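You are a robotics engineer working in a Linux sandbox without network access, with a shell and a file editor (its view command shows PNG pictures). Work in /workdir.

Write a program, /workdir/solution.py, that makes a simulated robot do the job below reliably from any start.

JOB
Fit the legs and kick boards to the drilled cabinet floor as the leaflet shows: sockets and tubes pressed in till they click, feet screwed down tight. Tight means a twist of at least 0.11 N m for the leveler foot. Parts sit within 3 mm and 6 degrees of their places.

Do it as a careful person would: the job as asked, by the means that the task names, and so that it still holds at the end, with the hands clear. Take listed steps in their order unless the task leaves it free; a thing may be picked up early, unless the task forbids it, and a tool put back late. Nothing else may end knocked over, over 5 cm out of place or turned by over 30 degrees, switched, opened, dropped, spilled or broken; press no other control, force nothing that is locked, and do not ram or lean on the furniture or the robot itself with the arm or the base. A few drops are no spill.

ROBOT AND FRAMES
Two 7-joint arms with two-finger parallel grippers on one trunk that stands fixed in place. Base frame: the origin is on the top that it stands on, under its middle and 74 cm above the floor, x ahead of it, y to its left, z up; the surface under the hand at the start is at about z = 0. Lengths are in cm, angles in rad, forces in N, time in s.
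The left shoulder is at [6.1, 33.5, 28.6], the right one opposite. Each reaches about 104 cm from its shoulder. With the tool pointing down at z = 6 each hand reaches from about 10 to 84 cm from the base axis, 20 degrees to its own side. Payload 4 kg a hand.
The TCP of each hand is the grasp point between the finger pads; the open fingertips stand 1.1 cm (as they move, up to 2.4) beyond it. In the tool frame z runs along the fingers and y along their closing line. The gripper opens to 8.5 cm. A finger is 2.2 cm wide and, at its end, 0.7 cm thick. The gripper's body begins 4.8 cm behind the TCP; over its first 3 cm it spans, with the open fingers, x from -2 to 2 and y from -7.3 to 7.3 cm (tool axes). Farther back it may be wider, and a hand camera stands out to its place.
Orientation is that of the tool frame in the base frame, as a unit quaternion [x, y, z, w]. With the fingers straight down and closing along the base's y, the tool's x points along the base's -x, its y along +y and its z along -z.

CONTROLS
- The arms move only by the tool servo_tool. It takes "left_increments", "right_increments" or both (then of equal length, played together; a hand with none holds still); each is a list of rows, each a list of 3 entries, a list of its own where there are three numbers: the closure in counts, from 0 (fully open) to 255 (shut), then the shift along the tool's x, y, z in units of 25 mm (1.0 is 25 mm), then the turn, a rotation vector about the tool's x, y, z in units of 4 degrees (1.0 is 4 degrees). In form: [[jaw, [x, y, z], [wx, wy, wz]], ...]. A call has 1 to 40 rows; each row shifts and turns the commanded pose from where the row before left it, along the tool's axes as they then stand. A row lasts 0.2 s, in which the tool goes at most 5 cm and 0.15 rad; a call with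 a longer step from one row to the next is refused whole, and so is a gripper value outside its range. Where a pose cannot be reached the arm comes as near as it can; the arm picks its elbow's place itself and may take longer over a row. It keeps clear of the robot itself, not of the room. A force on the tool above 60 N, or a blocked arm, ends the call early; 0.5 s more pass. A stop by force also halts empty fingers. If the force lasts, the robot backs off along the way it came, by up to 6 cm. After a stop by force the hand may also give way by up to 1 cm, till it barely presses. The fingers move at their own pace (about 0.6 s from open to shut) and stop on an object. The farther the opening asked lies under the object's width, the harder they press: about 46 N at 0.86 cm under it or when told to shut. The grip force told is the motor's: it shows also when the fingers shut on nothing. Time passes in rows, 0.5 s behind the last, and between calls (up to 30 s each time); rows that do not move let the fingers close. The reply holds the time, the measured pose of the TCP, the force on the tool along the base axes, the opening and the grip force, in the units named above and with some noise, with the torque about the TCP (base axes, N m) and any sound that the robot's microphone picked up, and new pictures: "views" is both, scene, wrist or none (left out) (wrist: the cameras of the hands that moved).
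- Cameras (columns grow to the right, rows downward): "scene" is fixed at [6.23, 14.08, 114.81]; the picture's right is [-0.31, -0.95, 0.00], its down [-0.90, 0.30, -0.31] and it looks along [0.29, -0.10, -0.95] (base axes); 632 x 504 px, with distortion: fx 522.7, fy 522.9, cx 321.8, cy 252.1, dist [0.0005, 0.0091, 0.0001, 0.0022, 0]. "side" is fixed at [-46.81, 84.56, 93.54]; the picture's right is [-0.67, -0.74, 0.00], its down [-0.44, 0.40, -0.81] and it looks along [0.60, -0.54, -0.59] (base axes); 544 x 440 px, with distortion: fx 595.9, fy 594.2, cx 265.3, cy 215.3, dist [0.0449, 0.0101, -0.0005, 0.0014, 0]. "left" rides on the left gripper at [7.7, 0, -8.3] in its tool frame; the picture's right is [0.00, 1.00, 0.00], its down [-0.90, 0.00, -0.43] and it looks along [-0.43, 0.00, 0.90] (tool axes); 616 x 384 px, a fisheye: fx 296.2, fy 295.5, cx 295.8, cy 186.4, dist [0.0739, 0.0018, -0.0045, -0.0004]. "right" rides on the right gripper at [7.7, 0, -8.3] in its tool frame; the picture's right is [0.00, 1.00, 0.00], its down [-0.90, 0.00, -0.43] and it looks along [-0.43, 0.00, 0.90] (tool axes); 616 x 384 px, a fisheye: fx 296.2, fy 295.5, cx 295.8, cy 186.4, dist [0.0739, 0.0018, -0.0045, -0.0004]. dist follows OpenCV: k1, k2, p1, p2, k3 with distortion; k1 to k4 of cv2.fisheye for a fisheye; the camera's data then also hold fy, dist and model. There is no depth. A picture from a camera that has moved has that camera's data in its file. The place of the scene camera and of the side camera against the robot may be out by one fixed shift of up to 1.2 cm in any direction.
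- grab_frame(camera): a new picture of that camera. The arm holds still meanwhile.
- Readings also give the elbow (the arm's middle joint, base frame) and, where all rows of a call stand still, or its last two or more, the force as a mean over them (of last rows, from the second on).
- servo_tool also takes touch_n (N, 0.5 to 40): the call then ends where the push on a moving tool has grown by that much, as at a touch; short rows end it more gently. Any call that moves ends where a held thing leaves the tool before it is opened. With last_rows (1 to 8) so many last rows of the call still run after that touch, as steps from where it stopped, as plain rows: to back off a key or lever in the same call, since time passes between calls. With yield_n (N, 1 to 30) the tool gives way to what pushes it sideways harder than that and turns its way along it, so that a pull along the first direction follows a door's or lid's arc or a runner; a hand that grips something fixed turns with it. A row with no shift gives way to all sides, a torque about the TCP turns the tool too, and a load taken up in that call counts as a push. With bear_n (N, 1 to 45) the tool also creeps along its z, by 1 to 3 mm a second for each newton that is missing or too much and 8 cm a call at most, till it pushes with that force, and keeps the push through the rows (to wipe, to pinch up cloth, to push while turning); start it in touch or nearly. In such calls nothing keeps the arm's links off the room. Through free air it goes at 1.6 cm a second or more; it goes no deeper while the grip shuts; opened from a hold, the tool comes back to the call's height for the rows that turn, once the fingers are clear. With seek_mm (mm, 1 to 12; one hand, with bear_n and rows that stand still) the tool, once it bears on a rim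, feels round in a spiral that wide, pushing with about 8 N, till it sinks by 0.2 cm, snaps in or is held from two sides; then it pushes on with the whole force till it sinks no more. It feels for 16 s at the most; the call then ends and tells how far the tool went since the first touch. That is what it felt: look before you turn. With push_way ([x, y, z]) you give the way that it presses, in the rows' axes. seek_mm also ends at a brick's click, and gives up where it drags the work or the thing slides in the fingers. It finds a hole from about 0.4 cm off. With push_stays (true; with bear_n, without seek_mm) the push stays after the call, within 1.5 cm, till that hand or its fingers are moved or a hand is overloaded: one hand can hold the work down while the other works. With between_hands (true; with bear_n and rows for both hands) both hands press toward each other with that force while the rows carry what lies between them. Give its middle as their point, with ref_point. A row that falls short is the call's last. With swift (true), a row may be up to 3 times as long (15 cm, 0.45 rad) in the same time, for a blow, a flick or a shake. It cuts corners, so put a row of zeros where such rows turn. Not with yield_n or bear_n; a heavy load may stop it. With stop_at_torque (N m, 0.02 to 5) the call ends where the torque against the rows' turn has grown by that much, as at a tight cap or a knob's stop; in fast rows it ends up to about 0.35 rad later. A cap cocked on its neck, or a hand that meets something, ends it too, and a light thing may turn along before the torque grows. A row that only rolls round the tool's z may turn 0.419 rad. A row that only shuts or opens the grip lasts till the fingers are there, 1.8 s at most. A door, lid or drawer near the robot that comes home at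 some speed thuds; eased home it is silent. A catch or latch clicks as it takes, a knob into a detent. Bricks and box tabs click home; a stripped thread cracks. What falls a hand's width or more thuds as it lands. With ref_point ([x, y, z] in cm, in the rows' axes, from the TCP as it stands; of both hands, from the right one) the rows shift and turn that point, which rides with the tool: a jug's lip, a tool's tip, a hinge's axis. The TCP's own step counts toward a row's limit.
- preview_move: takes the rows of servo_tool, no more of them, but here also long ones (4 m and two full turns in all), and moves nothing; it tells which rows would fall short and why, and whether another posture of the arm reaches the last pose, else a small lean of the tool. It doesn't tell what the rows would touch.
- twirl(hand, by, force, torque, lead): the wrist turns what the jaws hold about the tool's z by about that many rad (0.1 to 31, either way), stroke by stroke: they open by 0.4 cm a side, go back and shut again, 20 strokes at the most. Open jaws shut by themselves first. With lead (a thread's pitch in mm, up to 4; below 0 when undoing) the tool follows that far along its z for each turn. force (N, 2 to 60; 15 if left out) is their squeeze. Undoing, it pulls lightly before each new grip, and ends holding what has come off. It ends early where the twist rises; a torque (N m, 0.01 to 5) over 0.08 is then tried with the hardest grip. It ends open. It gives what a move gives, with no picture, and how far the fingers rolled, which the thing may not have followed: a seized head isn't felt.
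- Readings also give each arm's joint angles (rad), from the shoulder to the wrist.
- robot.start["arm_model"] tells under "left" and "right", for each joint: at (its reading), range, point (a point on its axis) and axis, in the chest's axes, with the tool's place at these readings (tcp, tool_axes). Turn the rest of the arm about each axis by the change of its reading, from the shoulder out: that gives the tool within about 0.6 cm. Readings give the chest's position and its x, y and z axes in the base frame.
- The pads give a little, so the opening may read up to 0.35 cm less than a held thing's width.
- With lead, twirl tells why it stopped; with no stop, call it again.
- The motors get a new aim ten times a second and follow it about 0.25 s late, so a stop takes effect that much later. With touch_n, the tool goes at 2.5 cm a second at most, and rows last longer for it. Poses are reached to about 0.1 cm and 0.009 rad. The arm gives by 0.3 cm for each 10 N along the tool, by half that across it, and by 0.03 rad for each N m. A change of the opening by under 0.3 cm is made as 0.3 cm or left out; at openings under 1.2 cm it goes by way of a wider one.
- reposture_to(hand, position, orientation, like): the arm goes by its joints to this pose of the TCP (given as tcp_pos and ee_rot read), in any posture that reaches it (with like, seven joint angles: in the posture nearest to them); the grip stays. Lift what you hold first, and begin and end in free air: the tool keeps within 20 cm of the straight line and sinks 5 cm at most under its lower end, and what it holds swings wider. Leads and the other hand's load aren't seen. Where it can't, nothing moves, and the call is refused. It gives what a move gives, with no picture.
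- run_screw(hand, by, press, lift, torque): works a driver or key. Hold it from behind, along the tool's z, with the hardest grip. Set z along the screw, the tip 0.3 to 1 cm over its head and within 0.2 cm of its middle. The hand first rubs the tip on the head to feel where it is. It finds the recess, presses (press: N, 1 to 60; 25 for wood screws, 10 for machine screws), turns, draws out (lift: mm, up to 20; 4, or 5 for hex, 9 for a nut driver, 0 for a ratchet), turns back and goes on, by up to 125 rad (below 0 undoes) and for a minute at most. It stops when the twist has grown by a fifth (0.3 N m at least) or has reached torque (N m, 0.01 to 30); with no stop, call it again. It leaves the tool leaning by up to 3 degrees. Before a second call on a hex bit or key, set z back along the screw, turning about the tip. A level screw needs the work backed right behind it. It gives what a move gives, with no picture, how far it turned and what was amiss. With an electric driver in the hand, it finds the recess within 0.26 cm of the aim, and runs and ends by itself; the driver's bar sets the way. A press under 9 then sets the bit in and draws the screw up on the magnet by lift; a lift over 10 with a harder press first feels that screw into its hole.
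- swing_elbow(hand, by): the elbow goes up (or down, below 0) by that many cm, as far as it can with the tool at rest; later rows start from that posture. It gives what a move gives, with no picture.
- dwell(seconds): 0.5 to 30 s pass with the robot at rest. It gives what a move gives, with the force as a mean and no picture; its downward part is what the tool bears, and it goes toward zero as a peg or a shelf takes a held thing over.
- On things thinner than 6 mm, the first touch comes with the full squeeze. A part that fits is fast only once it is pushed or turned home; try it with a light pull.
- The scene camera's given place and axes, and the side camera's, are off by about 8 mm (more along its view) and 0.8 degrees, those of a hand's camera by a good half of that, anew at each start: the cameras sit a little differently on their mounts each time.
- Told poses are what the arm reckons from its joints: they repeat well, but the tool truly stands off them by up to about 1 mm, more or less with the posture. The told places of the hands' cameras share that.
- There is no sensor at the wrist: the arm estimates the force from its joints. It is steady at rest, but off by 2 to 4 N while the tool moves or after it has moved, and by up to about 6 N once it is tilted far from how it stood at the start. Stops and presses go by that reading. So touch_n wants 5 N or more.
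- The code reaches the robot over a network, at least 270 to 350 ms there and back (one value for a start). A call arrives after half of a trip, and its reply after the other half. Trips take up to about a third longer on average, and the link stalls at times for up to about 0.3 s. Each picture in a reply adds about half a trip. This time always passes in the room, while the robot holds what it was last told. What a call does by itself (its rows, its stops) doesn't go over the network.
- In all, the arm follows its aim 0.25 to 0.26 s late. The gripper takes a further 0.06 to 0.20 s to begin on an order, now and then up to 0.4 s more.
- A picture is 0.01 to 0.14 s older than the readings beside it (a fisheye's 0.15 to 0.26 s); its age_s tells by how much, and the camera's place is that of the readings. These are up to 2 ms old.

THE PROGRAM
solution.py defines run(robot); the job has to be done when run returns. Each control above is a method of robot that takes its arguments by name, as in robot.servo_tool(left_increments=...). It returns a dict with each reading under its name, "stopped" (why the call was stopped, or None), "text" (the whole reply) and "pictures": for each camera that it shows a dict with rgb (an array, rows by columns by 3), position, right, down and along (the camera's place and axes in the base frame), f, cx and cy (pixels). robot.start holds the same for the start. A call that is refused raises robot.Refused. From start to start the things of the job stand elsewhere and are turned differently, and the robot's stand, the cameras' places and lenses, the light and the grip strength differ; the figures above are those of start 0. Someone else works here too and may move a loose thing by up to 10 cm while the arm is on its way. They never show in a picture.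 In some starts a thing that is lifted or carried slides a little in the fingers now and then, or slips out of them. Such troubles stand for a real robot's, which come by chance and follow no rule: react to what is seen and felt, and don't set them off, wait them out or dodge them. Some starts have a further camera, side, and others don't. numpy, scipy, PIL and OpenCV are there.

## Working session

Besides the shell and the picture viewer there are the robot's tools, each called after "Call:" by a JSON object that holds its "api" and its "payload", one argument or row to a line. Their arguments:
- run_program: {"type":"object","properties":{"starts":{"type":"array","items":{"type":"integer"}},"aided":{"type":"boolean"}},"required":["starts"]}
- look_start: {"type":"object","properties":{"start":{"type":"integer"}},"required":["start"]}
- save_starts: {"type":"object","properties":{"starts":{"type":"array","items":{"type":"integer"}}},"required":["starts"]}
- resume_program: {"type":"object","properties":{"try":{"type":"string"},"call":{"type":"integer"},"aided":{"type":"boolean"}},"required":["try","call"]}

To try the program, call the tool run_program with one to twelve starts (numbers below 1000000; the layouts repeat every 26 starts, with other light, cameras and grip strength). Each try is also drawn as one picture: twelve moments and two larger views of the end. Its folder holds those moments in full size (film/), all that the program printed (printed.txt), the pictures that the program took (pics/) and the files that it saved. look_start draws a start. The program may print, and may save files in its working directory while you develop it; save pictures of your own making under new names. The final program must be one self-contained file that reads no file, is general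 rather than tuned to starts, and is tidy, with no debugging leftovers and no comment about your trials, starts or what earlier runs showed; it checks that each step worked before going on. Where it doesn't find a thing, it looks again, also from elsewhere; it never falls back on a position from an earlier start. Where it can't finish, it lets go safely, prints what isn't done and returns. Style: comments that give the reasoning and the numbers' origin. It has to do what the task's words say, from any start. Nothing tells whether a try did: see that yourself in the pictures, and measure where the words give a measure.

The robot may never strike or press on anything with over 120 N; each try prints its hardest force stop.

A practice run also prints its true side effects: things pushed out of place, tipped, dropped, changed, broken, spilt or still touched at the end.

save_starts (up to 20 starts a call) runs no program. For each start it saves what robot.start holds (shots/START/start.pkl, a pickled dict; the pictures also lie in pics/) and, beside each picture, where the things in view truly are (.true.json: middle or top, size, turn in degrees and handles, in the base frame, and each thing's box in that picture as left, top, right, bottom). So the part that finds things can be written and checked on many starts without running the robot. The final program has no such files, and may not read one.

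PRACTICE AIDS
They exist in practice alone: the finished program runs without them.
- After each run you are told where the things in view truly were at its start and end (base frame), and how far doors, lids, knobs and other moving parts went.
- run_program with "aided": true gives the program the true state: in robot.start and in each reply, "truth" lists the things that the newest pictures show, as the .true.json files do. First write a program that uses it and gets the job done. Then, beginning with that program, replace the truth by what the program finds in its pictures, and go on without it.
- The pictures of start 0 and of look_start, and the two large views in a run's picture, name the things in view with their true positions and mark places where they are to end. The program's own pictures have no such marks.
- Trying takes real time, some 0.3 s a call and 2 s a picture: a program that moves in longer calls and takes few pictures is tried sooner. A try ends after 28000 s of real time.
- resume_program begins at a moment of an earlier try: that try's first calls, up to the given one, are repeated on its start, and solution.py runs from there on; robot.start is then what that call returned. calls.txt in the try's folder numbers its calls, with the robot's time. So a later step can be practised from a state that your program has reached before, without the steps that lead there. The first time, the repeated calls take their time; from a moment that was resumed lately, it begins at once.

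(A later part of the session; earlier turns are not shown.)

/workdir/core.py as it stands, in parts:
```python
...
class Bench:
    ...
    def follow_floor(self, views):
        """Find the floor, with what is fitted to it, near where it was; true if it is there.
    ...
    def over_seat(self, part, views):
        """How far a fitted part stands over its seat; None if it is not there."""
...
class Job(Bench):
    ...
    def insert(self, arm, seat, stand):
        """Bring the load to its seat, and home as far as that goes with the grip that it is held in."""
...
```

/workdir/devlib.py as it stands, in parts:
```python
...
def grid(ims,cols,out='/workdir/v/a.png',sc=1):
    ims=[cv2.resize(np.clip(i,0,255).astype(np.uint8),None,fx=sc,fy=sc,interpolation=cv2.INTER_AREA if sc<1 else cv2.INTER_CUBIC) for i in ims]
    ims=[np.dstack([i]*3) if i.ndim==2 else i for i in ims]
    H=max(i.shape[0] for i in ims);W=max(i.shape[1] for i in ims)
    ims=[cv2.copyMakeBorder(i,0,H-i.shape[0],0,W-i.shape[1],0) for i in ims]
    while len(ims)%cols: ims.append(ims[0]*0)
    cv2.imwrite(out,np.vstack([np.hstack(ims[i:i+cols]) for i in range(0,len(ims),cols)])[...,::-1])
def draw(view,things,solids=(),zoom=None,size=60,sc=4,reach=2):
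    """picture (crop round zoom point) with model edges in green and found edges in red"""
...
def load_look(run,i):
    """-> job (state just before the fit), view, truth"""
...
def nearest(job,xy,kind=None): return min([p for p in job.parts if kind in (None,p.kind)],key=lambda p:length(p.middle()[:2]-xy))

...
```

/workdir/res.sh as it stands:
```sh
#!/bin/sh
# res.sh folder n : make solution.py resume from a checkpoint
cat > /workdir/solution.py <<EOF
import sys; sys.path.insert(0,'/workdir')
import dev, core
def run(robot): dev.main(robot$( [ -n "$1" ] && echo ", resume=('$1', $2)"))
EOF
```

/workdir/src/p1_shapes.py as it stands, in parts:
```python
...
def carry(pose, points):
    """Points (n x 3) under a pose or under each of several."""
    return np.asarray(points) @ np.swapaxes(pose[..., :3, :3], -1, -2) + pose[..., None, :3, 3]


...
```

Call:
{"api": "run_program", "payload": {
  "starts": [624,626,629,630,632,635,638,639,640,641,645,647]
}}

```text
start 624: the program ran to its end; ended at 2491 s after 1183 calls; force stops 1, the hardest at 61 N; side effects: none; picture: runs/032_start624/film.png
truly, at the start (base frame, cm): drilled cabinet floor middle [26.2, 2.4, 0.9], turned 88.0 degrees; long kick board middle [35.4, 45.5, 4.5], turned -36.0 degrees; short kick board middle [37.5, 30.2, 4.5], turned 180.0 degrees; corner connector middle [36.9, 23.9, 4.5], turned -124.0 degrees; leveler socket middle [25.3, -22.6, 2.2], turned 46.0 degrees; leveler socket middle [35.7, -42.6, 2.1], turned 89.0 degrees; leveler socket middle [41.8, -19.5, 2.3], turned -90.0 degrees; leveler socket middle [50.4, -19.5, 2.3], turned -90.0 degrees; leveler tube middle [5.1, -20.8, 1.4], turned -64.0 degrees; leveler tube middle [45.8, 0.3, 1.4], turned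 138.0 degrees; leveler tube middle [45.9, -41.3, 1.4], turned -36.0 degrees; leveler tube middle [53.8, -31.4, 4.6], turned 49.0 degrees; leveler foot middle [55.0, -39.9, 1.7], turned -106.0 degrees; leveler foot middle [45.2, -30.8, 1.7], turned 144.0 degrees; leveler foot middle [8.2, -10.1, 1.7], turned -164.0 degrees; leveler foot middle [24.5, -47.3, 1.7], turned 69.0 degrees
truly, at the end (base frame, cm): drilled cabinet floor middle [26.1, 2.2, 0.9], turned 87.0 degrees; long kick board middle [35.2, 3.0, 6.3], turned 87.0 degrees; short kick board middle [24.3, -8.8, 6.3], turned -3.0 degrees; corner connector middle [36.4, -11.3, 6.3], turned 88.0 degrees; leveler socket middle [33.2, -7.6, 2.7], turned 109.0 degrees; leveler socket middle [18.2, -6.9, 2.7], turned -94.0 degrees; leveler socket middle [19.1, 12.1, 2.7], turned -43.0 degrees; leveler socket middle [34.1, 11.4, 2.7], turned -63.0 degrees; leveler tube middle [19.1, 12.0, 6.9], turned -93.0 degrees; leveler tube middle [34.1, 11.4, 6.9], turned -32.0 degrees; leveler tube middle [18.2, -6.9, 6.9], turned 27.0 degrees; leveler tube middle [33.2, -7.6, 6.9], turned 121.0 degrees; leveler foot middle [33.2, -7.6, 11.6], turned -142.0 degrees; leveler foot middle [34.1, 11.4, 11.6], turned -89.0 degrees; leveler foot middle [18.2, -6.9, 11.6], turned -172.0 degrees; leveler foot middle [48.0, 8.9, 1.7], turned 24.0 degrees
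Setback: the left arm finds no free way.
Setback: a foot does not go in.
Setback: a foot does not go in.
Setback: a foot does not go in.
Setback: a foot does not go in.
Setback: a foot does not go in.
Setback: a foot does not go in.
Setback: a foot does not go in.
Setback: a foot does not go in.
Setback: a foot does not go in.
Setback: a foot does not go in.
Setback: a foot does not go in.
Giving up: a foot cannot be fitted.
Not fitted: 1 x foot.

start 626: the program ran to its end; ended at 1419 s after 445 calls; force stops 0; side effects: none; picture: runs/032_start626/film.png
truly, at the start (base frame, cm): drilled cabinet floor middle [37.1, 7.9, 0.9], turned 177.0 degrees; long kick board middle [28.8, 47.8, 4.5], turned 3.0 degrees; short kick board middle [35.8, 29.9, 4.5], turned -10.0 degrees; corner connector middle [15.8, -10.3, 4.5], turned -8.0 degrees; leveler socket middle [18.4, -17.9, 2.1], turned -141.0 degrees; leveler socket middle [13.3, 14.3, 2.1], turned -91.0 degrees; leveler socket middle [41.8, -19.5, 2.3], turned -90.0 degrees; leveler socket middle [47.7, -42.8, 2.1], turned -64.0 degrees; leveler tube middle [36.5, -13.1, 1.4], turned 136.0 degrees; leveler tube middle [26.5, -14.3, 1.4], turned -159.0 degrees; leveler tube middle [33.2, -27.5, 4.6], turned -5.0 degrees; leveler tube middle [22.1, -41.4, 1.4], turned -137.0 degrees; leveler foot middle [18.6, -30.2, 1.7], turned -120.0 degrees; leveler foot middle [41.0, -31.2, 1.7], turned 163.0 degrees; leveler foot middle [52.5, -24.0, 1.7], turned 71.0 degrees; leveler foot middle [39.2, -38.5, 1.8], turned 2.0 degrees
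truly, at the end (base frame, cm): drilled cabinet floor middle [36.9, 7.8, 0.9], turned 178.0 degrees; long kick board middle [36.1, 16.9, 6.3], turned 178.0 degrees; short kick board middle [47.9, 6.2, 6.3], turned 88.0 degrees; corner connector middle [50.3, 18.3, 6.3], turned 178.0 degrees; leveler socket middle [27.1, 0.6, 2.7], turned -136.0 degrees; leveler socket middle [46.1, -0.1, 2.7], turned 179.0 degrees; leveler socket middle [27.7, 15.6, 2.7], turned 28.0 degrees; leveler socket middle [46.7, 14.9, 2.7], turned 85.0 degrees; leveler tube middle [27.1, 0.6, 6.9], turned 148.0 degrees; leveler tube middle [46.1, -0.1, 6.9], turned -136.0 degrees; leveler tube middle [46.7, 14.9, 6.9], turned 68.0 degrees; leveler tube middle [27.7, 15.6, 6.9], turned 148.0 degrees; leveler foot middle [27.1, 0.6, 11.6], turned -94.0 degrees; leveler foot middle [27.7, 15.6, 11.6], turned -91.0 degrees; leveler foot middle [46.1, -0.1, 11.6], turned 61.0 degrees; leveler foot middle [46.7, 14.9, 11.6], turned -158.0 degrees
All parts are fitted.

start 629: the program ran to its end; ended at 1527 s after 480 calls; force stops 0; side effects: none; picture: runs/032_start629/film.png
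truly, at the start (base frame, cm): drilled cabinet floor middle [36.5, 12.0, 0.9], turned -93.0 degrees; long kick board middle [45.9, 52.2, 4.5], turned -170.0 degrees; short kick board middle [37.5, 40.2, 4.5], turned 180.0 degrees; corner connector middle [35.7, 32.3, 4.5], turned 59.0 degrees; leveler socket middle [37.9, -30.9, 2.1], turned -7.0 degrees; leveler socket middle [30.1, -13.1, 2.3], turned 89.0 degrees; leveler socket middle [55.6, -20.5, 2.1], turned -165.0 degrees; leveler socket middle [50.4, -9.5, 2.3], turned -90.0 degrees; leveler tube middle [17.6, 22.1, 1.4], turned 79.0 degrees; leveler tube middle [14.6, -13.8, 1.4], turned 4.0 degrees; leveler tube middle [41.8, -17.5, 4.6], turned -90.0 degrees; leveler tube middle [27.7, -32.3, 1.4], turned -26.0 degrees; leveler foot middle [13.5, -24.5, 1.7], turned 70.0 degrees; leveler foot middle [6.7, 9.4, 1.7], turned 37.0 degrees; leveler foot middle [50.3, -33.3, 1.7], turned 125.0 degrees; leveler foot middle [32.4, -21.6, 1.8], turned -9.0 degrees
truly, at the end (base frame, cm): drilled cabinet floor middle [36.3, 11.9, 0.9], turned -92.0 degrees; long kick board middle [27.2, 11.1, 6.3], turned -92.0 degrees; short kick board middle [37.9, 22.8, 6.3], turned 178.0 degrees; corner connector middle [25.8, 25.2, 6.3], turned -92.0 degrees; leveler socket middle [28.4, 2.7, 2.7], turned 25.0 degrees; leveler socket middle [43.4, 2.1, 2.7], turned 147.0 degrees; leveler socket middle [29.2, 21.6, 2.7], turned 1.0 degrees; leveler socket middle [44.2, 21.0, 2.7], turned -127.0 degrees; leveler tube middle [29.2, 21.6, 6.9], turned -165.0 degrees; leveler tube middle [28.4, 2.7, 6.9], turned 103.0 degrees; leveler tube middle [43.4, 2.1, 6.9], turned -122.0 degrees; leveler tube middle [44.2, 21.0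, 6.9], turned 111.0 degrees; leveler foot middle [28.4, 2.7, 11.6], turned 41.0 degrees; leveler foot middle [29.2, 21.6, 11.6], turned 74.0 degrees; leveler foot middle [44.2, 21.0, 11.6], turned 60.0 degrees; leveler foot middle [43.4, 2.1, 11.6], turned 24.0 degrees
Setback: the fingers have not got a tube as they should.
Setback: a tube has slipped out of the fingers.
All parts are fitted.

start 630: the program ran to its end; ended at 1415 s after 426 calls; force stops 0; side effects: none; picture: runs/032_start630/film.png
truly, at the start (base frame, cm): drilled cabinet floor middle [38.1, 17.0, 0.9], turned -97.0 degrees; long kick board middle [29.2, 52.8, 4.5], turned 163.0 degrees; short kick board middle [37.5, 40.2, 4.5], turned 180.0 degrees; corner connector middle [16.4, 35.8, 4.5], turned -161.0 degrees; leveler socket middle [12.8, -1.2, 2.1], turned -69.0 degrees; leveler socket middle [33.8, -18.0, 2.3], turned -179.0 degrees; leveler socket middle [41.8, -9.5, 2.3], turned -90.0 degrees; leveler socket middle [49.9, -5.4, 2.1], turned -177.0 degrees; leveler tube middle [5.1, -22.1, 1.4], turned -138.0 degrees; leveler tube middle [14.8, 9.6, 1.4], turned -77.0 degrees; leveler tube middle [28.9, -34.0, 1.4], turned 107.0 degrees; leveler tube middle [50.4, -17.5, 4.6], turned -90.0 degrees; leveler foot middle [23.2, -13.6, 1.7], turned -135.0 degrees; leveler foot middle [33.2, -25.0, 1.9], turned -90.0 degrees; leveler foot middle [14.7, -14.3, 1.7], turned -173.0 degrees; leveler foot middle [52.9, -30.9, 1.7], turned 103.0 degrees
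truly, at the end (base frame, cm): drilled cabinet floor middle [37.9, 17.4, 0.9], turned -97.0 degrees; long kick board middle [28.7, 17.4, 6.3], turned -97.0 degrees; short kick board middle [40.4, 28.3, 6.3], turned 173.0 degrees; corner connector middle [28.5, 31.7, 6.3], turned -96.0 degrees; leveler socket middle [31.6, 27.8, 2.7], turned -45.0 degrees; leveler socket middle [46.5, 25.9, 2.7], turned -162.0 degrees; leveler socket middle [29.2, 8.9, 2.7], turned -21.0 degrees; leveler socket middle [44.1, 7.0, 2.7], turned 158.0 degrees; leveler tube middle [31.6, 27.8, 6.9], turned -48.0 degrees; leveler tube middle [44.1, 7.0, 6.9], turned -112.0 degrees; leveler tube middle [29.2, 8.9, 6.9], turned -127.0 degrees; leveler tube middle [46.5, 25.9, 6.9], turned 23.0 degrees; leveler foot middle [46.5, 25.9, 11.5], turned -28.0 degrees; leveler foot middle [31.6, 27.8, 11.6], turned -169.0 degrees; leveler foot middle [29.2, 8.9, 11.6], turned -124.0 degrees; leveler foot middle [44.1, 7.0, 11.6], turned 143.0 degrees
All parts are fitted.

start 632: the program ran to its end; ended at 1911 s after 574 calls; force stops 0; side effects: none; picture: runs/032_start632/film.png
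truly, at the start (base frame, cm): drilled cabinet floor middle [28.9, -4.4, 0.9], turned -48.0 degrees; long kick board middle [5.5, 19.2, 4.5], turned -135.0 degrees; short kick board middle [13.7, 13.4, 4.5], turned 54.0 degrees; corner connector middle [35.8, -27.1, 4.5], turned 41.0 degrees; leveler socket middle [8.6, -16.0, 2.1], turned -173.0 degrees; leveler socket middle [18.6, -39.6, 2.1], turned 167.0 degrees; leveler socket middle [52.5, -24.4, 2.3], turned 46.0 degrees; leveler socket middle [56.5, -13.5, 2.3], turned -45.0 degrees; leveler tube middle [26.1, -31.1, 1.4], turned 31.0 degrees; leveler tube middle [50.0, -31.3, 4.6], turned -45.0 degrees; leveler tube middle [55.0, -47.2, 1.4], turned -84.0 degrees; leveler tube middle [42.5, -19.6, 1.4], turned 137.0 degrees; leveler foot middle [68.3, -29.5, 1.7], turned 55.0 degrees; leveler foot middle [35.2, -56.1, 1.7], turned 172.0 degrees; leveler foot middle [36.8, -45.0, 1.7], turned -150.0 degrees; leveler foot middle [70.2, -20.7, 1.7], turned -20.0 degrees
truly, at the end (base frame, cm): drilled cabinet floor middle [28.8, -4.3, 0.9], turned -48.0 degrees; long kick board middle [22.8, -11.2, 6.3], turned -48.0 degrees; short kick board middle [22.2, 4.6, 6.3], turned -138.0 degrees; corner connector middle [11.9, -2.1, 6.3], turned -48.0 degrees; leveler socket middle [29.5, -16.4, 2.7], turned -179.0 degrees; leveler socket middle [16.8, -2.3, 2.7], turned 44.0 degrees; leveler socket middle [28.0, 7.7, 2.7], turned 124.0 degrees; leveler socket middle [40.7, -6.4, 2.7], turned -36.0 degrees; leveler tube middle [16.8, -2.3, 6.9], turned 68.0 degrees; leveler tube middle [28.0, 7.7, 6.9], turned 41.0 degrees; leveler tube middle [29.5, -16.4, 6.9], turned 27.0 degrees; leveler tube middle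 [40.7, -6.4, 6.9], turned -111.0 degrees; leveler foot middle [28.0, 7.7, 11.6], turned -168.0 degrees; leveler foot middle [16.8, -2.3, 11.6], turned -60.0 degrees; leveler foot middle [29.5, -16.4, 11.6], turned -24.0 degrees; leveler foot middle [40.7, -6.4, 11.6], turned -24.0 degrees
Setback: a tube has slipped out of the fingers.
Setback: a short board is not where it was.
Setback: a connector has slipped out of the fingers.
All parts are fitted.

start 635: the program ran to its end; ended at 1792 s after 534 calls; force stops 0; side effects: none; picture: runs/032_start635/film.png
truly, at the start (base frame, cm): drilled cabinet floor middle [28.9, -9.1, 0.9], turned -88.0 degrees; long kick board middle [25.5, 28.4, 4.5], turned 3.0 degrees; short kick board middle [27.5, 20.2, 4.5], turned 180.0 degrees; corner connector middle [31.1, 9.8, 4.5], turned -73.0 degrees; leveler socket middle [20.7, -32.6, 2.2], turned -106.0 degrees; leveler socket middle [-8.6, -16.1, 2.1], turned -163.0 degrees; leveler socket middle [31.8, -29.5, 2.3], turned -90.0 degrees; leveler socket middle [40.4, -29.5, 2.3], turned -90.0 degrees; leveler tube middle [15.4, -59.2, 1.4], turned 132.0 degrees; leveler tube middle [1.6, -16.6, 1.4], turned -54.0 degrees; leveler tube middle [2.9, -43.4, 1.4], turned 132.0 degrees; leveler tube middle [46.2, -38.4, 1.4], turned -14.0 degrees; leveler foot middle [31.8, -38.0, 1.7], turned -55.0 degrees; leveler foot middle [34.5, -58.4, 1.7], turned -140.0 degrees; leveler foot middle [32.6, -48.6, 1.7], turned 96.0 degrees; leveler foot middle [44.5, -55.4, 1.7], turned 153.0 degrees
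truly, at the end (base frame, cm): drilled cabinet floor middle [28.9, -8.9, 0.9], turned -88.0 degrees; long kick board middle [19.9, -10.5, 6.3], turned -87.0 degrees; short kick board middle [29.5, 2.2, 6.3], turned -177.0 degrees; corner connector middle [17.3, 3.6, 6.3], turned -89.0 degrees; leveler socket middle [21.0, 0.2, 2.7], turned 89.0 degrees; leveler socket middle [21.8, -18.8, 2.7], turned -92.0 degrees; leveler socket middle [36.8, -18.1, 2.7], turned -88.0 degrees; leveler socket middle [36.0, 0.9, 2.7], turned 32.0 degrees; leveler tube middle [21.8, -18.8, 6.9], turned -3.0 degrees; leveler tube middle [21.0, 0.2, 6.9], turned -67.0 degrees; leveler tube middle [36.8, -18.1, 6.9], turned 156.0 degrees; leveler tube middle [36.0, 0.9, 6.9], turned 46.0 degrees; leveler foot middle [21.8, -18.8, 11.6], turned 11.0 degrees; leveler foot middle [21.0, 0.2, 11.6], turned -69.0 degrees; leveler foot middle [36.0, 0.9, 11.6], turned 10.0 degrees; leveler foot middle [36.8, -18.1, 11.6], turned -160.0 degrees
Setback: a socket has slipped out of the fingers.
All parts are fitted.

start 638: the program ran to its end; ended at 1496 s after 443 calls; force stops 0; side effects: none; picture: runs/032_start638/film.png
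truly, at the start (base frame, cm): drilled cabinet floor middle [35.5, -17.0, 0.9], turned -90.0 degrees; long kick board middle [29.4, 29.8, 4.5], turned -12.0 degrees; short kick board middle [35.7, 5.8, 4.5], turned 3.0 degrees; corner connector middle [24.5, 14.0, 4.5], turned 61.0 degrees; leveler socket middle [17.1, -20.7, 2.1], turned -11.0 degrees; leveler socket middle [33.2, -39.5, 2.3], turned -90.0 degrees; leveler socket middle [41.8, -39.5, 2.3], turned -90.0 degrees; leveler socket middle [50.4, -39.5, 2.3], turned -90.0 degrees; leveler tube middle [9.2, -45.5, 1.4], turned -115.0 degrees; leveler tube middle [17.4, -31.8, 1.4], turned 95.0 degrees; leveler tube middle [51.5, -26.3, 1.4], turned 70.0 degrees; leveler tube middle [23.8, -63.0, 1.4], turned -94.0 degrees; leveler foot middle [12.6, -59.9, 1.7], turned 171.0 degrees; leveler foot middle [37.5, -65.9, 1.7], turned 40.0 degrees; leveler foot middle [53.0, -66.4, 1.7], turned 90.0 degrees; leveler foot middle [50.4, -55.0, 1.9], turned -90.0 degrees
truly, at the end (base frame, cm): drilled cabinet floor middle [35.6, -17.1, 0.9], turned -91.0 degrees; long kick board middle [26.6, -18.2, 6.3], turned -91.0 degrees; short kick board middle [36.9, -6.1, 6.3], turned 179.0 degrees; corner connector middle [24.8, -4.0, 6.3], turned -90.0 degrees; leveler socket middle [28.2, -7.5, 2.7], turned -17.0 degrees; leveler socket middle [28.0, -26.5, 2.7], turned -167.0 degrees; leveler socket middle [43.0, -26.7, 2.7], turned -76.0 degrees; leveler socket middle [43.2, -7.7, 2.7], turned 42.0 degrees; leveler tube middle [28.0, -26.5, 6.9], turned -45.0 degrees; leveler tube middle [43.2, -7.7, 6.9], turned 44.0 degrees; leveler tube middle [28.2, -7.5, 6.9], turned 63.0 degrees; leveler tube middle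 [43.0, -26.7, 6.9], turned -90.0 degrees; leveler foot middle [28.0, -26.5, 11.6], turned 79.0 degrees; leveler foot middle [28.2, -7.5, 11.6], turned 132.0 degrees; leveler foot middle [43.0, -26.7, 11.6], turned -152.0 degrees; leveler foot middle [43.2, -7.7, 11.6], turned -13.0 degrees
Setback: the fingers have not got a socket as they should.
All parts are fitted.

start 639: the program ran to its end; ended at 1398 s after 430 calls; force stops 0; side effects: none; picture: runs/032_start639/film.png
truly, at the start (base frame, cm): drilled cabinet floor middle [34.6, -3.5, 0.9], turned -167.0 degrees; long kick board middle [37.8, 42.0, 4.5], turned 53.0 degrees; short kick board middle [37.5, 20.2, 4.5], turned 180.0 degrees; corner connector middle [18.7, 19.1, 4.5], turned 166.0 degrees; leveler socket middle [25.8, -25.3, 2.1], turned -93.0 degrees; leveler socket middle [40.8, -53.2, 2.1], turned 54.0 degrees; leveler socket middle [23.8, -34.1, 2.3], turned 70.0 degrees; leveler socket middle [50.4, -29.5, 2.3], turned -90.0 degrees; leveler tube middle [15.7, -34.7, 1.4], turned 96.0 degrees; leveler tube middle [24.9, -55.6, 1.4], turned -17.0 degrees; leveler tube middle [9.5, -48.5, 1.4], turned 153.0 degrees; leveler tube middle [50.4, -37.5, 4.6], turned -90.0 degrees; leveler foot middle [24.6, -45.0, 1.9], turned -90.0 degrees; leveler foot middle [33.2, -45.0, 1.9], turned -90.0 degrees; leveler foot middle [40.8, -40.7, 1.7], turned 70.0 degrees; leveler foot middle [52.8, -50.2, 1.7], turned -159.0 degrees
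truly, at the end (base frame, cm): drilled cabinet floor middle [34.4, -3.6, 0.9], turned -167.0 degrees; long kick board middle [31.2, 4.9, 6.3], turned -167.0 degrees; short kick board middle [45.6, -2.2, 6.3], turned 104.0 degrees; corner connector middle [44.6, 10.0, 6.3], turned -167.0 degrees; leveler socket middle [26.9, -13.1, 2.7], turned -92.0 degrees; leveler socket middle [41.9, 5.8, 2.7], turned -157.0 degrees; leveler socket middle [23.5, 1.5, 2.7], turned -38.0 degrees; leveler socket middle [45.4, -8.8, 2.7], turned -34.0 degrees; leveler tube middle [41.9, 5.8, 6.9], turned -62.0 degrees; leveler tube middle [26.9, -13.1, 6.9], turned -31.0 degrees; leveler tube middle [23.5, 1.5, 6.9], turned -7.0 degrees; leveler tube middle [45.4, -8.8, 6.9], turned -31.0 degrees; leveler foot middle [26.9, -13.1, 11.6], turned -86.0 degrees; leveler foot middle [23.5, 1.5, 11.5], turned 17.0 degrees; leveler foot middle [45.4, -8.8, 11.6], turned -131.0 degrees; leveler foot middle [41.9, 5.8, 11.6], turned 139.0 degrees
All parts are fitted.

start 640: the program ran to its end; ended at 1382 s after 440 calls; force stops 0; side effects: none; picture: runs/032_start640/film.png
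truly, at the start (base frame, cm): drilled cabinet floor middle [37.5, 13.0, 0.9], turned 87.0 degrees; long kick board middle [37.4, 59.5, 4.5], turned -162.0 degrees; short kick board middle [37.5, 40.2, 4.5], turned 180.0 degrees; corner connector middle [47.5, 32.9, 4.5], turned 1.0 degrees; leveler socket middle [8.7, -15.2, 2.1], turned 35.0 degrees; leveler socket middle [33.2, -9.5, 2.3], turned -90.0 degrees; leveler socket middle [41.8, -9.5, 2.3], turned -90.0 degrees; leveler socket middle [50.4, -9.5, 2.3], turned -90.0 degrees; leveler tube middle [11.3, 2.7, 1.4], turned 144.0 degrees; leveler tube middle [15.6, 17.6, 1.4], turned 147.0 degrees; leveler tube middle [56.5, -20.1, 1.5], turned -1.0 degrees; leveler tube middle [54.2, -28.6, 1.4], turned -103.0 degrees; leveler foot middle [19.5, -25.3, 1.7], turned 1.0 degrees; leveler foot middle [31.8, -30.4, 1.7], turned -35.0 degrees; leveler foot middle [20.6, -7.0, 1.7], turned -156.0 degrees; leveler foot middle [41.0, -31.8, 1.7], turned 30.0 degrees
truly, at the end (base frame, cm): drilled cabinet floor middle [37.4, 13.1, 0.9], turned 86.0 degrees; long kick board middle [46.5, 13.6, 6.3], turned 86.0 degrees; short kick board middle [35.5, 2.1, 6.3], turned -4.0 degrees; corner connector middle [47.6, -0.7, 6.3], turned 86.0 degrees; leveler socket middle [45.5, 22.1, 2.7], turned 61.0 degrees; leveler socket middle [30.5, 23.0, 2.7], turned -112.0 degrees; leveler socket middle [29.3, 4.1, 2.7], turned -50.0 degrees; leveler socket middle [44.3, 3.1, 2.7], turned -94.0 degrees; leveler tube middle [44.3, 3.1, 6.9], turned 137.0 degrees; leveler tube middle [45.5, 22.1, 6.9], turned -123.0 degrees; leveler tube middle [29.3, 4.1, 6.9], turned 11.0 degrees; leveler tube middle [30.5, 23.0, 6.9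], turned -33.0 degrees; leveler foot middle [30.5, 23.0, 11.6], turned -1.0 degrees; leveler foot middle [45.5, 22.1, 11.6], turned 47.0 degrees; leveler foot middle [44.3, 3.1, 11.6], turned -30.0 degrees; leveler foot middle [29.3, 4.1, 11.6], turned -175.0 degrees
All parts are fitted.

start 641: the program ran to its end; ended at 1500 s after 473 calls; force stops 0; side effects: none; picture: runs/032_start641/film.png
truly, at the start (base frame, cm): drilled cabinet floor middle [38.6, 12.4, 0.9], turned -86.0 degrees; long kick board middle [41.0, 59.2, 4.5], turned 39.0 degrees; short kick board middle [37.5, 40.2, 4.5], turned 180.0 degrees; corner connector middle [44.3, 31.8, 4.5], turned 43.0 degrees; leveler socket middle [4.7, -9.0, 2.1], turned -10.0 degrees; leveler socket middle [17.0, -26.4, 2.1], turned 120.0 degrees; leveler socket middle [41.8, -9.5, 2.3], turned -90.0 degrees; leveler socket middle [55.5, -19.6, 2.1], turned 94.0 degrees; leveler tube middle [13.3, 11.5, 1.4], turned 127.0 degrees; leveler tube middle [47.2, -29.5, 1.4], turned 5.0 degrees; leveler tube middle [18.6, -2.1, 1.4], turned -45.0 degrees; leveler tube middle [34.6, -13.2, 4.6], turned -129.0 degrees; leveler foot middle [41.0, -35.7, 1.7], turned -178.0 degrees; leveler foot middle [27.3, -21.6, 1.8], turned -7.0 degrees; leveler foot middle [36.6, -21.0, 1.7], turned 2.0 degrees; leveler foot middle [54.5, -32.3, 1.7], turned -10.0 degrees
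truly, at the end (base frame, cm): drilled cabinet floor middle [38.3, 12.5, 0.9], turned -86.0 degrees; long kick board middle [29.3, 10.7, 6.3], turned -86.0 degrees; short kick board middle [38.6, 23.6, 6.3], turned -175.0 degrees; corner connector middle [26.4, 24.6, 6.3], turned -88.0 degrees; leveler socket middle [45.1, 22.5, 2.7], turned 77.0 degrees; leveler socket middle [31.4, 2.5, 2.7], turned 52.0 degrees; leveler socket middle [46.4, 3.5, 2.7], turned -128.0 degrees; leveler socket middle [30.1, 21.4, 2.7], turned 135.0 degrees; leveler tube middle [46.4, 3.5, 6.9], turned -71.0 degrees; leveler tube middle [31.4, 2.5, 6.9], turned -33.0 degrees; leveler tube middle [30.1, 21.4, 6.9], turned -100.0 degrees; leveler tube middle [45.1, 22.5, 6.9], turned -20.0 degrees; leveler foot middle [30.1, 21.4, 11.6], turned -63.0 degrees; leveler foot middle [31.4, 2.5, 11.6], turned -17.0 degrees; leveler foot middle [46.4, 3.5, 11.6], turned -99.0 degrees; leveler foot middle [45.1, 22.5, 11.6], turned 132.0 degrees
Setback: the fingers have not got a socket as they should.
All parts are fitted.

start 645: the program ran to its end; ended at 1376 s after 422 calls; force stops 0; side effects: none; picture: runs/032_start645/film.png
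truly, at the start (base frame, cm): drilled cabinet floor middle [37.4, -2.6, 0.9], turned -99.0 degrees; long kick board middle [44.3, 34.4, 4.5], turned -1.0 degrees; short kick board middle [37.5, 20.2, 4.5], turned 180.0 degrees; corner connector middle [11.8, 19.1, 4.5], turned -88.0 degrees; leveler socket middle [12.3, -7.8, 2.1], turned 100.0 degrees; leveler socket middle [18.3, -32.6, 2.1], turned 144.0 degrees; leveler socket middle [33.6, -33.0, 2.3], turned 149.0 degrees; leveler socket middle [50.4, -29.5, 2.3], turned -90.0 degrees; leveler tube middle [11.4, -50.9, 1.4], turned -13.0 degrees; leveler tube middle [53.2, -52.4, 1.4], turned 154.0 degrees; leveler tube middle [41.6, -33.2, 1.4], turned -179.0 degrees; leveler tube middle [32.0, -24.2, 1.4], turned -3.0 degrees; leveler foot middle [25.9, -56.4, 1.7], turned 73.0 degrees; leveler foot middle [24.0, -41.7, 1.8], turned 2.0 degrees; leveler foot middle [40.9, -59.7, 1.7], turned -178.0 degrees; leveler foot middle [54.8, -44.8, 1.8], turned -112.0 degrees
truly, at the end (base frame, cm): drilled cabinet floor middle [37.1, -2.4, 0.9], turned -99.0 degrees; long kick board middle [28.0, -2.1, 6.3], turned -99.0 degrees; short kick board middle [40.0, 8.3, 6.3], turned 171.0 degrees; corner connector middle [28.3, 12.2, 6.3], turned -99.0 degrees; leveler socket middle [43.1, -12.9, 2.7], turned -174.0 degrees; leveler socket middle [31.2, 8.2, 2.7], turned 71.0 degrees; leveler socket middle [28.2, -10.6, 2.7], turned 134.0 degrees; leveler socket middle [46.0, 5.9, 2.7], turned -59.0 degrees; leveler tube middle [43.1, -12.9, 6.9], turned -54.0 degrees; leveler tube middle [31.2, 8.2, 6.9], turned -26.0 degrees; leveler tube middle [28.2, -10.6, 6.9], turned 176.0 degrees; leveler tube middle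 [46.0, 5.9, 6.9], turned 140.0 degrees; leveler foot middle [43.1, -12.9, 11.6], turned -106.0 degrees; leveler foot middle [28.2, -10.6, 11.6], turned -66.0 degrees; leveler foot middle [46.0, 5.9, 11.6], turned -155.0 degrees; leveler foot middle [31.2, 8.2, 11.6], turned -65.0 degrees
All parts are fitted.

start 647: the program ran to its end; ended at 1568 s after 479 calls; force stops 0; side effects: none; picture: runs/032_start647/film.png
truly, at the start (base frame, cm): drilled cabinet floor middle [35.3, 18.6, 0.9], turned 86.0 degrees; long kick board middle [43.4, 53.0, 4.5], turned -158.0 degrees; short kick board middle [26.1, 40.1, 4.5], turned -180.0 degrees; corner connector middle [15.2, 25.3, 4.5], turned -88.0 degrees; leveler socket middle [3.8, -12.4, 2.1], turned -131.0 degrees; leveler socket middle [14.5, -4.0, 2.1], turned -79.0 degrees; leveler socket middle [23.8, -35.2, 2.1], turned 73.0 degrees; leveler socket middle [50.4, -9.5, 2.3], turned -90.0 degrees; leveler tube middle [38.6, -13.8, 1.4], turned -92.0 degrees; leveler tube middle [13.2, 6.3, 1.4], turned -169.0 degrees; leveler tube middle [49.1, -38.3, 1.4], turned -109.0 degrees; leveler tube middle [33.8, -35.7, 1.4], turned -62.0 degrees; leveler foot middle [30.5, -13.4, 1.7], turned -84.0 degrees; leveler foot middle [31.1, -21.7, 1.8], turned -170.0 degrees; leveler foot middle [39.3, -20.7, 1.7], turned 157.0 degrees; leveler foot middle [40.8, -35.3, 1.7], turned 174.0 degrees
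truly, at the end (base frame, cm): drilled cabinet floor middle [35.2, 18.5, 0.9], turned 86.0 degrees; long kick board middle [44.4, 19.1, 6.3], turned 86.0 degrees; short kick board middle [33.4, 7.5, 6.3], turned -3.0 degrees; corner connector middle [45.5, 4.8, 6.3], turned 86.0 degrees; leveler socket middle [43.3, 27.5, 2.7], turned 38.0 degrees; leveler socket middle [27.1, 9.5, 2.7], turned 157.0 degrees; leveler socket middle [28.3, 28.5, 2.7], turned 23.0 degrees; leveler socket middle [42.1, 8.5, 2.7], turned -79.0 degrees; leveler tube middle [43.3, 27.5, 6.9], turned -30.0 degrees; leveler tube middle [27.1, 9.5, 6.9], turned -58.0 degrees; leveler tube middle [28.3, 28.5, 6.9], turned 87.0 degrees; leveler tube middle [42.1, 8.5, 6.9], turned -55.0 degrees; leveler foot middle [43.3, 27.5, 11.6], turned -11.0 degrees; leveler foot middle [42.1, 8.5, 11.6], turned -82.0 degrees; leveler foot middle [27.1, 9.5, 11.6], turned -171.0 degrees; leveler foot middle [28.3, 28.5, 11.6], turned 172.0 degrees
All parts are fitted.
```

```bash
cd /workdir
./res.sh
```

```text
(no output)
```

Call:
{"api": "run_program", "payload": {
  "starts": [624],
  "aided": true
}}

```text
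start 624: the program ran to its end; ended at 2602 s after 1298 calls; force stops 1, the hardest at 64 N; side effects: none; picture: runs/033_start624/film.png
truly, at the start (base frame, cm): drilled cabinet floor middle [26.2, 2.4, 0.9], turned 88.0 degrees; long kick board middle [35.4, 45.5, 4.5], turned -36.0 degrees; short kick board middle [37.5, 30.2, 4.5], turned 180.0 degrees; corner connector middle [36.9, 23.9, 4.5], turned -124.0 degrees; leveler socket middle [25.3, -22.6, 2.2], turned 46.0 degrees; leveler socket middle [35.7, -42.6, 2.1], turned 89.0 degrees; leveler socket middle [41.8, -19.5, 2.3], turned -90.0 degrees; leveler socket middle [50.4, -19.5, 2.3], turned -90.0 degrees; leveler tube middle [5.1, -20.8, 1.4], turned -64.0 degrees; leveler tube middle [45.8, 0.3, 1.4], turned 138.0 degrees; leveler tube middle [45.9, -41.3, 1.4], turned -36.0 degrees; leveler tube middle [53.8, -31.4, 4.6], turned 49.0 degrees; leveler foot middle [55.0, -39.9, 1.7], turned -106.0 degrees; leveler foot middle [45.2, -30.8, 1.7], turned 144.0 degrees; leveler foot middle [8.2, -10.1, 1.7], turned -164.0 degrees; leveler foot middle [24.5, -47.3, 1.7], turned 69.0 degrees
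truly, at the end (base frame, cm): drilled cabinet floor middle [26.2, 2.3, 0.9], turned 88.0 degrees; long kick board middle [35.3, 3.1, 6.3], turned 88.0 degrees; short kick board middle [24.6, -8.8, 6.3], turned -2.0 degrees; corner connector middle [36.7, -11.2, 6.3], turned 88.0 degrees; leveler socket middle [33.3, -7.5, 2.7], turned 113.0 degrees; leveler socket middle [18.3, -6.9, 2.7], turned -168.0 degrees; leveler socket middle [19.1, 12.1, 2.7], turned -50.0 degrees; leveler socket middle [34.1, 11.5, 2.7], turned -4.0 degrees; leveler tube middle [19.2, 12.1, 6.9], turned -32.0 degrees; leveler tube middle [18.3, -6.9, 6.9], turned 57.0 degrees; leveler tube middle [34.1, 11.5, 6.9], turned -33.0 degrees; leveler tube middle [33.3, -7.5, 6.9], turned 151.0 degrees; leveler foot middle [33.3, -7.5, 11.6], turned -27.0 degrees; leveler foot middle [34.1, 11.5, 11.6], turned -123.0 degrees; leveler foot middle [18.3, -6.9, 11.6], turned -102.0 degrees; leveler foot middle [48.0, 9.0, 1.7], turned -5.0 degrees
Setback: a tube does not go in.
Setback: a foot does not go in.
Setback: a foot does not go in.
Setback: a foot does not go in.
Setback: a foot does not go in.
Setback: a foot does not go in.
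Setback: a foot does not go in.
Setback: a foot does not go in.
Setback: a foot does not go in.
Setback: a foot does not go in.
Setback: a foot does not go in.
Setback: a foot does not go in.
Setback: a foot does not go in.
Giving up: a foot cannot be fitted.
Not fitted: 1 x foot.
t 2601.8 calls 1298 cpu 113
```

```bash
cd /workdir && grep -n "checkpoint.*tube\|plan .*\|ends \|> press\|SETBACK\|over .*tube\|snap\|stopped" runs/033_start624/log.txt | awk -F: '$1>170 && $1<520' | grep -v "TOUCH r\|TOUCH" | sed -e 's/  */ /g' -e 's/\[ /[/g' -e 's/ z \[.*//' -e 's/ cpu.*//' | cut -c1-170 | head -70
```

```text
171: #107 306s R servo5 {'bear_n': 35} at [18.38 -6.84 4.81] off [0.01 0.03 0.18] F [-0.7 -5.6 34.2] w 3.67 q heard: snap
177:== checkpoint 111 tube t 311.3
179: > check_ends tube
183: ends 0.00 -> 0.41 [45.76 0.31 1.4 ] [-0.74 0.67 0.01]
185: > check_ends tube
193: > check_ends tube
202: ends 0.00 -> 0.12 [45.77 -41.25 1.4 ] [0.8 -0.6 0.02]
207: > check_ends tube
209: plan right cost 0.9 grip 0.0 [53.8 -31.34 4.58] -> [33.35 -7.47 6.79] seat tilt 0
216: ends 0.23 -> 1.04 [53.85 -31.51 4.58] [0. -0. 1.]
231: #143 390s R servo5 {'bear_n': 35} at [33.34 -7.36 9.83] off [-0.03 -0.05 0.12] F [-4.4 -5.8 34.4] w 2.81 q heard: snap
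237:== checkpoint 147 tube t 394.4
239: > check_ends tube
240: > check_ends tube
241: > check_ends tube
243: plan right cost 2.4 grip 0.5 [45.76 0.31 1.4 ] -> [18.31 -6.94 6.82] seat tilt 0
344: !! SETBACK a tube does not go in
347:== checkpoint 216 tube t 496.7
358: #222 508s R servo5 {'bear_n': 35} at [18.97 -5.71 8.99] off [-0.05 -0.04 0.16] F [-2.6 -2.8 33.8] w 2.81 q heard: snap
364:== checkpoint 226 tube t 512.1
366: > check_ends tube
367: > check_ends tube
369: plan right cost 3.0 grip 0.5 [45.79 -41.25 1.39] -> [34. 11.49 6.83] seat tilt 0
375: ends 0.20 -> 0.99 [46.01 -41.46 1.41] [0.81 -0.59 0.02]
391: #241 552s R servo5 {'bear_n': 35} at [35.35 10.67 8.72] off [-0.08 0. 0.18] F [-4.2 -9.2 34.7] w 2.81 q heard: snap
397:== checkpoint 245 tube t 556.2
399: > check_ends tube
401: plan left cost 7.6 grip 2.8 [5.13 -20.58 1.41] -> [48. 15. 4.55] STAGE tilt 0
425:== checkpoint 263 tube t 613.0
427: > check_ends tube
429: plan right cost 1.3 grip 0.0 [48.02 15. 4.72] -> [19.04 12.08 6.8 ] seat tilt 0
436: ends 0.20 -> 0.08 [48.21 15.04 4.71] [0.01 -0. 1. ]
459: over 0.40 askew 0.0 tube [19.03 12.04 7.22] tilt 0.0 sc 0.51 ERR [0.03 -0.06 0.32] ttilt 180
460: ends 0.00 -> 0.51 [19.03 12.04 7.22] [0. 0. 1.]
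461:== checkpoint 284 tube t 659.0
463: > press tube
468: over 0.49 askew 0.0 tube [19.02 12.08 7.38] tilt 0.2 sc 0.49 ERR [0.02 -0.02 0.48] ttilt 180
469: ends 0.51 -> 0.72 [19.02 12.08 7.38] [0. -0. 1.]
475: !! SETBACK stopped in row 7 (right hand): the force on the tool passed its limit at 64 N (the readings are from after the stop); the commanded pose is now the measur
482: plan left cost 1.8 grip 0.0 [33.96 43.66 4.47] -> [37.65 3.09 6.32] seat tilt 0
512: plan left cost 1.4 grip 0.0 [37.46 32.51 4.4 ] -> [24.35 -11.14 6.29] seat tilt 0
```

```bash
cd /workdir; sed -n '399,403p;427,437p;450,480p' runs/033_start624/log.txt | sed -e 's/stopped in row \([0-9]*\) ([a-z]* hand): TOUCH.*/TOUCH r\1/' -e 's/  */ /g' -e 's/\[ /[/g' | cut -c1-140 | grep -v repos; echo; for f in $(grep -l "> press \(tube\|socket\)" runs/*/log.txt); do echo $f $(grep -A16 "> press \(tube\|socket\)" $f | grep -o "> press [a-z]*\|heard: snap\|ttilt [0-9]*\|passed its limit" | tr '\n' ' '); done; sed -n '/^def draw/,/^def load_look/p' devlib.py | head -24
```

```text
 > check_ends tube
 > choose tube
 plan left cost 7.6 grip 2.8 [5.13 -20.58 1.41] -> [48. 15. 4.55] STAGE tilt 0 z [0.43 -0.36 -0.83] [0.22 0.84 -0.5 ] open 5.4 4.19999999999
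 > come_for 
 #246 560s L servo1 at [28.93 52.14 43.44] off [-0.04 -0.01 -0.03] F [-0.8 3.4 -1.8] w 5.47 q 
 > check_ends tube
 > choose tube
 plan right cost 1.3 grip 0.0 [48.02 15. 4.72] -> [19.04 12.08 6.8 ] seat tilt 0 z [-0. 0. -1.] [-0. -0. -1.] open 5.4 4.199999999999999
 > come_for 
 #264 614s R servo1 at [28.93 -52.1 43.44] off [-0.02 -0.02 -0.03] F [0.3 0.2 -1.8] w 5.44 q 
 #268 look 57 right
 ends 0.20 -> 0.08 [48.21 15.04 4.71] [0.01 -0. 1. ]
 part tube [48.21 15.04 4.71] tilt 0.4 sc 0.40 ERR [0.21 -0.06 0.11] ttilt 180 moved [0.19 0.04 -0.01]
 #277 648s R servo10 {'touch_n': 6} at [19.19 12.24 11.31] off [-0.04 -0.07 -0.02] F [-1. -1.2 0.4] w 2.81 q 
 #278 650s R servo5 {'touch_n': 8} at [19.15 12.24 10.01] off [-0. -0.07 -0.62] F [0. -1. 1.1] w 2.81 q TOUCH r5
 #279 652s R servo5 {'bear_n': 35} at [19.12 12.31 9.97] off [0.03 -0.07 0.04] F [-3.5 -9.5 35.8] w 2.81 q 
 #280 654s R servo5 {'bear_n': 45} at [19.22 12.47 9.56] off [-0.1 -0.16 0.41] F [-1.4 -8.9 39.6] w 2.81 q 
 #281 656s R servo1 at [19.23 12.48 9.54] off [-0.01 -0.01 0.02] F [-0.8 0.4 -0.9] w 4.24 q 
 #282 657s R servo4 at [19.18 12.21 14.37] off [0.08 0.24 2.19] F [-0.8 0.3 -1.5] w 4.24 q 
 #283 659s R servo2 at [19.28 12.44 16.57] off [-0.02 0.01 -0.01] F [0.5 -1.1 -1.8] w 4.24 q 
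 #284 look 59 right
 floor True floor [26.17 2.25 0.88] tilt 0.1 sc 0.70 ERR [0.07 -0.05 -0.02] ttilt 0 dyaw -0.2 change [-0.04 -0.06 -0.01] [-0.06 0.02 0.11]
 over 0.40 askew 0.0 tube [19.03 12.04 7.22] tilt 0.0 sc 0.51 ERR [0.03 -0.06 0.32] ttilt 180
 ends 0.00 -> 0.51 [19.03 12.04 7.22] [0. 0. 1.]
== checkpoint 284 tube t 659.0 cpu 48
> step tube
 > press tube
 #285 661s R servo1 at [19.28 12.42 16.54] off [-0.02 0.03 0.02] F [0.4 -1. -1.7] w 4.24 q 
 #287 look 60 right
 floor True floor [26.16 2.3 0.93] tilt 0.0 sc 0.70 ERR [0.06 0. 0.03] ttilt 0 dyaw -0.1 change [-0.01 0.05 0.05] [0.12 0.01 0.03]
 over 0.49 askew 0.0 tube [19.02 12.08 7.38] tilt 0.2 sc 0.49 ERR [0.02 -0.02 0.48] ttilt 180
 ends 0.51 -> 0.72 [19.02 12.08 7.38] [0. -0. 1.]
 #288 665s R servo1 at [19.09 12.01 22.23] off [-0.05 0.03 0.01] F [0.1 -0.4 -0.4] w 0.0 q 
 #289 668s R servo12 {'touch_n': 12} at [19.07 12.05 16.4 ] off [-0.04 0.04 -0. ] F [0. -0.5 -0.2] w 0.0 q 
 #290 673s R servo34 {'touch_n': 6} at [19.05 12.05 13.79] off [-0.02 0.04 -2.39] F [-0.5 -0.5 1.2] w 0.0 q TOUCH r20
 #291 675s R servo5 {'bear_n': 35} at [19.09 12.19 13.79] off [-0.04 -0.14 0. ] F [-3.6 -8.8 35.5] w 0.0 q 
 #292 677s R servo5 {'bear_n': 45} at [19.08 12.28 13.8 ] off [0.01 -0.09 -0.01] F [-4.2 -10.9 44.6] w 0.0 q 
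 !! SETBACK stopped in row 7 (right hand): the force on the tool passed its limit at 64 N (the readings are from after the stop); the comman
 #294 681s R servo4 at [19.07 12.28 20.8 ] off [0.02 0.02 -0.01] F [0.2 -1. -1.6] w 0.0 q 
== checkpoint 294 long board t 680.6 cpu 49
> step long board
 > make_way
 way None

runs/019_start14/log.txt > press socket ttilt 0 ttilt 0 heard: snap > press socket ttilt 0 ttilt 0 passed its limit
runs/019_start21/log.txt > press socket ttilt 0 ttilt 0 heard: snap
runs/033_start624/log.txt > press tube ttilt 0 ttilt 180 passed its limit
def draw(view,things,solids=(),zoom=None,size=60,sc=4,reach=2):
    """picture (crop round zoom point) with model edges in green and found edges in red"""
    im=view.rgb
    if zoom is not None:
        c=view.pixels(np.asarray(zoom,float)); x0,y0=int(c[0])-size,int(c[1])-size
        im=cv2.warpAffine(im,np.float32([[sc,0,-(x0-.5)*sc-.5],[0,sc,-(y0-.5)*sc-.5]]),(2*size*sc,2*size*sc),flags=cv2.INTER_CUBIC)
    else: x0=y0=0; im=cv2.resize(im,None,fx=sc,fy=sc,interpolation=cv2.INTER_CUBIC)
    im=np.ascontiguousarray(255*(np.clip(im,0,255)/255)**0.7).astype(np.uint8)
    for t in things:
        f=edges(t,view,list(solids),reach)
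        for p,m,s in zip(view.pixels(f.points),f.miss,f.strength):
            u=(p-[x0,y0]+.5)*sc-.5
            cv2.circle(im,(int(round(u[0])),int(round(u[1]))),1,(0,255,0) if s>.3 and abs(m)<.8 else (255,255,0) if s>.3 else (255,0,0),-1)
    return im
def calibrated(f):
    arms,views,tr=load_survey(f)
    T=[t for t in tr if t.kind=='floor'][0]; fl=Thing('floor',T.pose)
    for r in (14,5): fit(fl,views,[],[2,2,0,0,0,.1],reach=r,mounts=list(arms.values()))
    return arms,views,tr,fl
np.set_printoptions(precision=2,suppress=True,linewidth=170)
def load_look(run,i):
```

```bash
cd /workdir && cat > /tmp/g6.py <<'EOF'
import sys,os,time; sys.path.insert(0,'/workdir'); os.chdir('/tmp')
from devlib import *
ims=[]
for i,xy in ((57,(48.1,15.1)),(59,(19,12.1)),(60,(19,12.1)),(60,(34,11.5))):
    job,v,tr=load_look('033_start624',i); t=nearest(job,xy,'tube')
    if i>57: job.follow_floor([v]); print(job.over_seat(t,[v]))
    top=carry(t.pose,[[0,0,9.1]])[0]
    ims.append(draw(v,[],zoom=top,size=36,sc=5))
    ims.append(draw(v,[t],zoom=top,size=36,sc=5))
grid(ims[::2]+ims[1::2],4)
EOF
python3 /tmp/g6.py; grep -n -B3 -A12 "> press socket" runs/019_start14/log.txt | tail -32 | sed -e 's/  */ /g' | cut -c1-150
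```

```text
0.39973521589514505
0.4927462717881128
-0.006263127862105922
194-== checkpoint 108 socket t 279.1 cpu 28
195-> step socket
196: > press socket
197- #109 281s R servo1 at [28.13 -7.68 12.01] off [ 0.03 -0.05 0.01] F [-1.1 -0.1 0.6] w 4.22 q 
198- #110 282s R repos at [27.94 -7.58 15.44] off [ 0.02 0.03 -0.07] F [-1.9 0.6 -0.4] w 4.22 q [ 0. 0.6 -1.2 2.1 0.7 1. -0. ] 
199- #111 look 26 right
200- floor True floor [ 35.46 -17.08 0.9 ] tilt 0.0 sc 0.75 ERR [ 0.06 -0.08 -0. ] ttilt 0 dyaw 0.0 change [ 0.01 0. -0.02] [-0.03 -0.07 0.03]
201- over 0.11 askew 0.0 socket [27.96 -7.58 2.81] tilt 0.2 sc 0.72 ERR [ 0.06 -0.08 0.01] ttilt 0
202- #112 284s R servo1 at [27.93 -7.58 15.4 ] off [ 0.03 0.03 -0.03] F [-1.8 0.5 -0.4] w 2.37 q 
203- #113 287s R servo13 {'touch_n': 12} at [27.97 -7.56 9.41] off [-0. 0. -0.07] F [-2.2 -1.3 2.8] w 2.37 q 
204- #114 292s R servo34 {'touch_n': 6} at [27.95 -7.52 7.32] off [ 0.02 -0.04 -2.98] F [-2. -1.1 2.9] w 2.37 q stopped in row 17 (right hand): TOUCH;
205- #115 293s R servo5 {'bear_n': 35} at [27.98 -7.46 7.28] off [-0.03 -0.06 0.04] F [-4.3 -4.6 34.4] w 2.5 q 
206- #116 296s R servo5 {'bear_n': 45} at [27.95 -7.53 7.2 ] off [0.03 0.07 0.08] F [-5.8 -7.3 46.4] w 2.37 q heard: snap
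207- TEXT servo_tool ['stopped in row 2 (right hand): the held thing left the tool; the commanded pose is now the measured one']
208- !! SETBACK stopped in row 2 (right hand): the held thing left the tool; the commanded pose is now the measured one
--
233- socket [ -2.1 -24.78 2.46] tilt 101.2 sc 0.49 ERR [-23.6 -24.38 -0.44] ttilt 63
234-== checkpoint 123 socket t 309.2 cpu 29
235-> step socket
236: > press socket
237- #124 311s R servo1 at [27.67 -6.2 27.18] off [ 0. -0. 0.01] F [-2. -2.7 2. ] w 4.19 q 
238- #125 314s R repos at [27.87 -7.55 15.38] off [ 0.02 -0. -0.04] F [-2.7 0.1 1.1] w 4.19 q [ 0.4 0.3 -0.6 2.1 0.3 0.8 -2.2] 
239- #126 look 29 right
240- floor True floor [ 35.44 -17.07 0.86] tilt 0.0 sc 0.75 ERR [ 0.04 -0.07 -0.04] ttilt 0 dyaw 0.1 change [ 0.03 -0.01 -0.04] [-0.03 0.04 -0.01]
241- over 0.12 askew 0.0 socket [27.94 -7.59 2.78] tilt 0.3 sc 0.69 ERR [ 0.04 -0.09 0.08] ttilt 0
242- #127 317s R servo1 at [27.88 -7.56 15.37] off [ 0.01 0.01 -0.03] F [-2.7 0. 1.1] w 2.4 q 
243- #128 320s R servo13 {'touch_n': 12} at [27.89 -7.57 9.36] off [ 0.05 -0.01 -0.04] F [-2.8 1.2 1.1] w 2.4 q 
244- #129 324s R servo34 {'touch_n': 6} at [27.91 -7.6 7.23] off [ 0.03 0.02 -2.91] F [-1.1 0.2 1.5] w 2.4 q stopped in row 17 (right hand): TOUCH; th
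245- #130 326s R servo5 {'bear_n': 35} at [27.92 -7.58 7.21] off [-0.01 -0.02 0.02] F [-6.2 -5. 34.7] w 2.37 q 
246- #131 328s R servo5 {'bear_n': 45} at [27.92 -7.58 7.2 ] off [0. 0. 0.01] F [-6.9 -6.8 47.2] w 2.37 q 
247- !! SETBACK stopped in row 5 (right hand): the force on the tool passed its limit at 65 N (the readings are from after the stop); the commanded po
248- #133 332s R servo4 at [27.93 -7.59 14.15] off [0.04 0.1 0.09] F [-0.6 0.4 -0.9] w 2.53 q 
```

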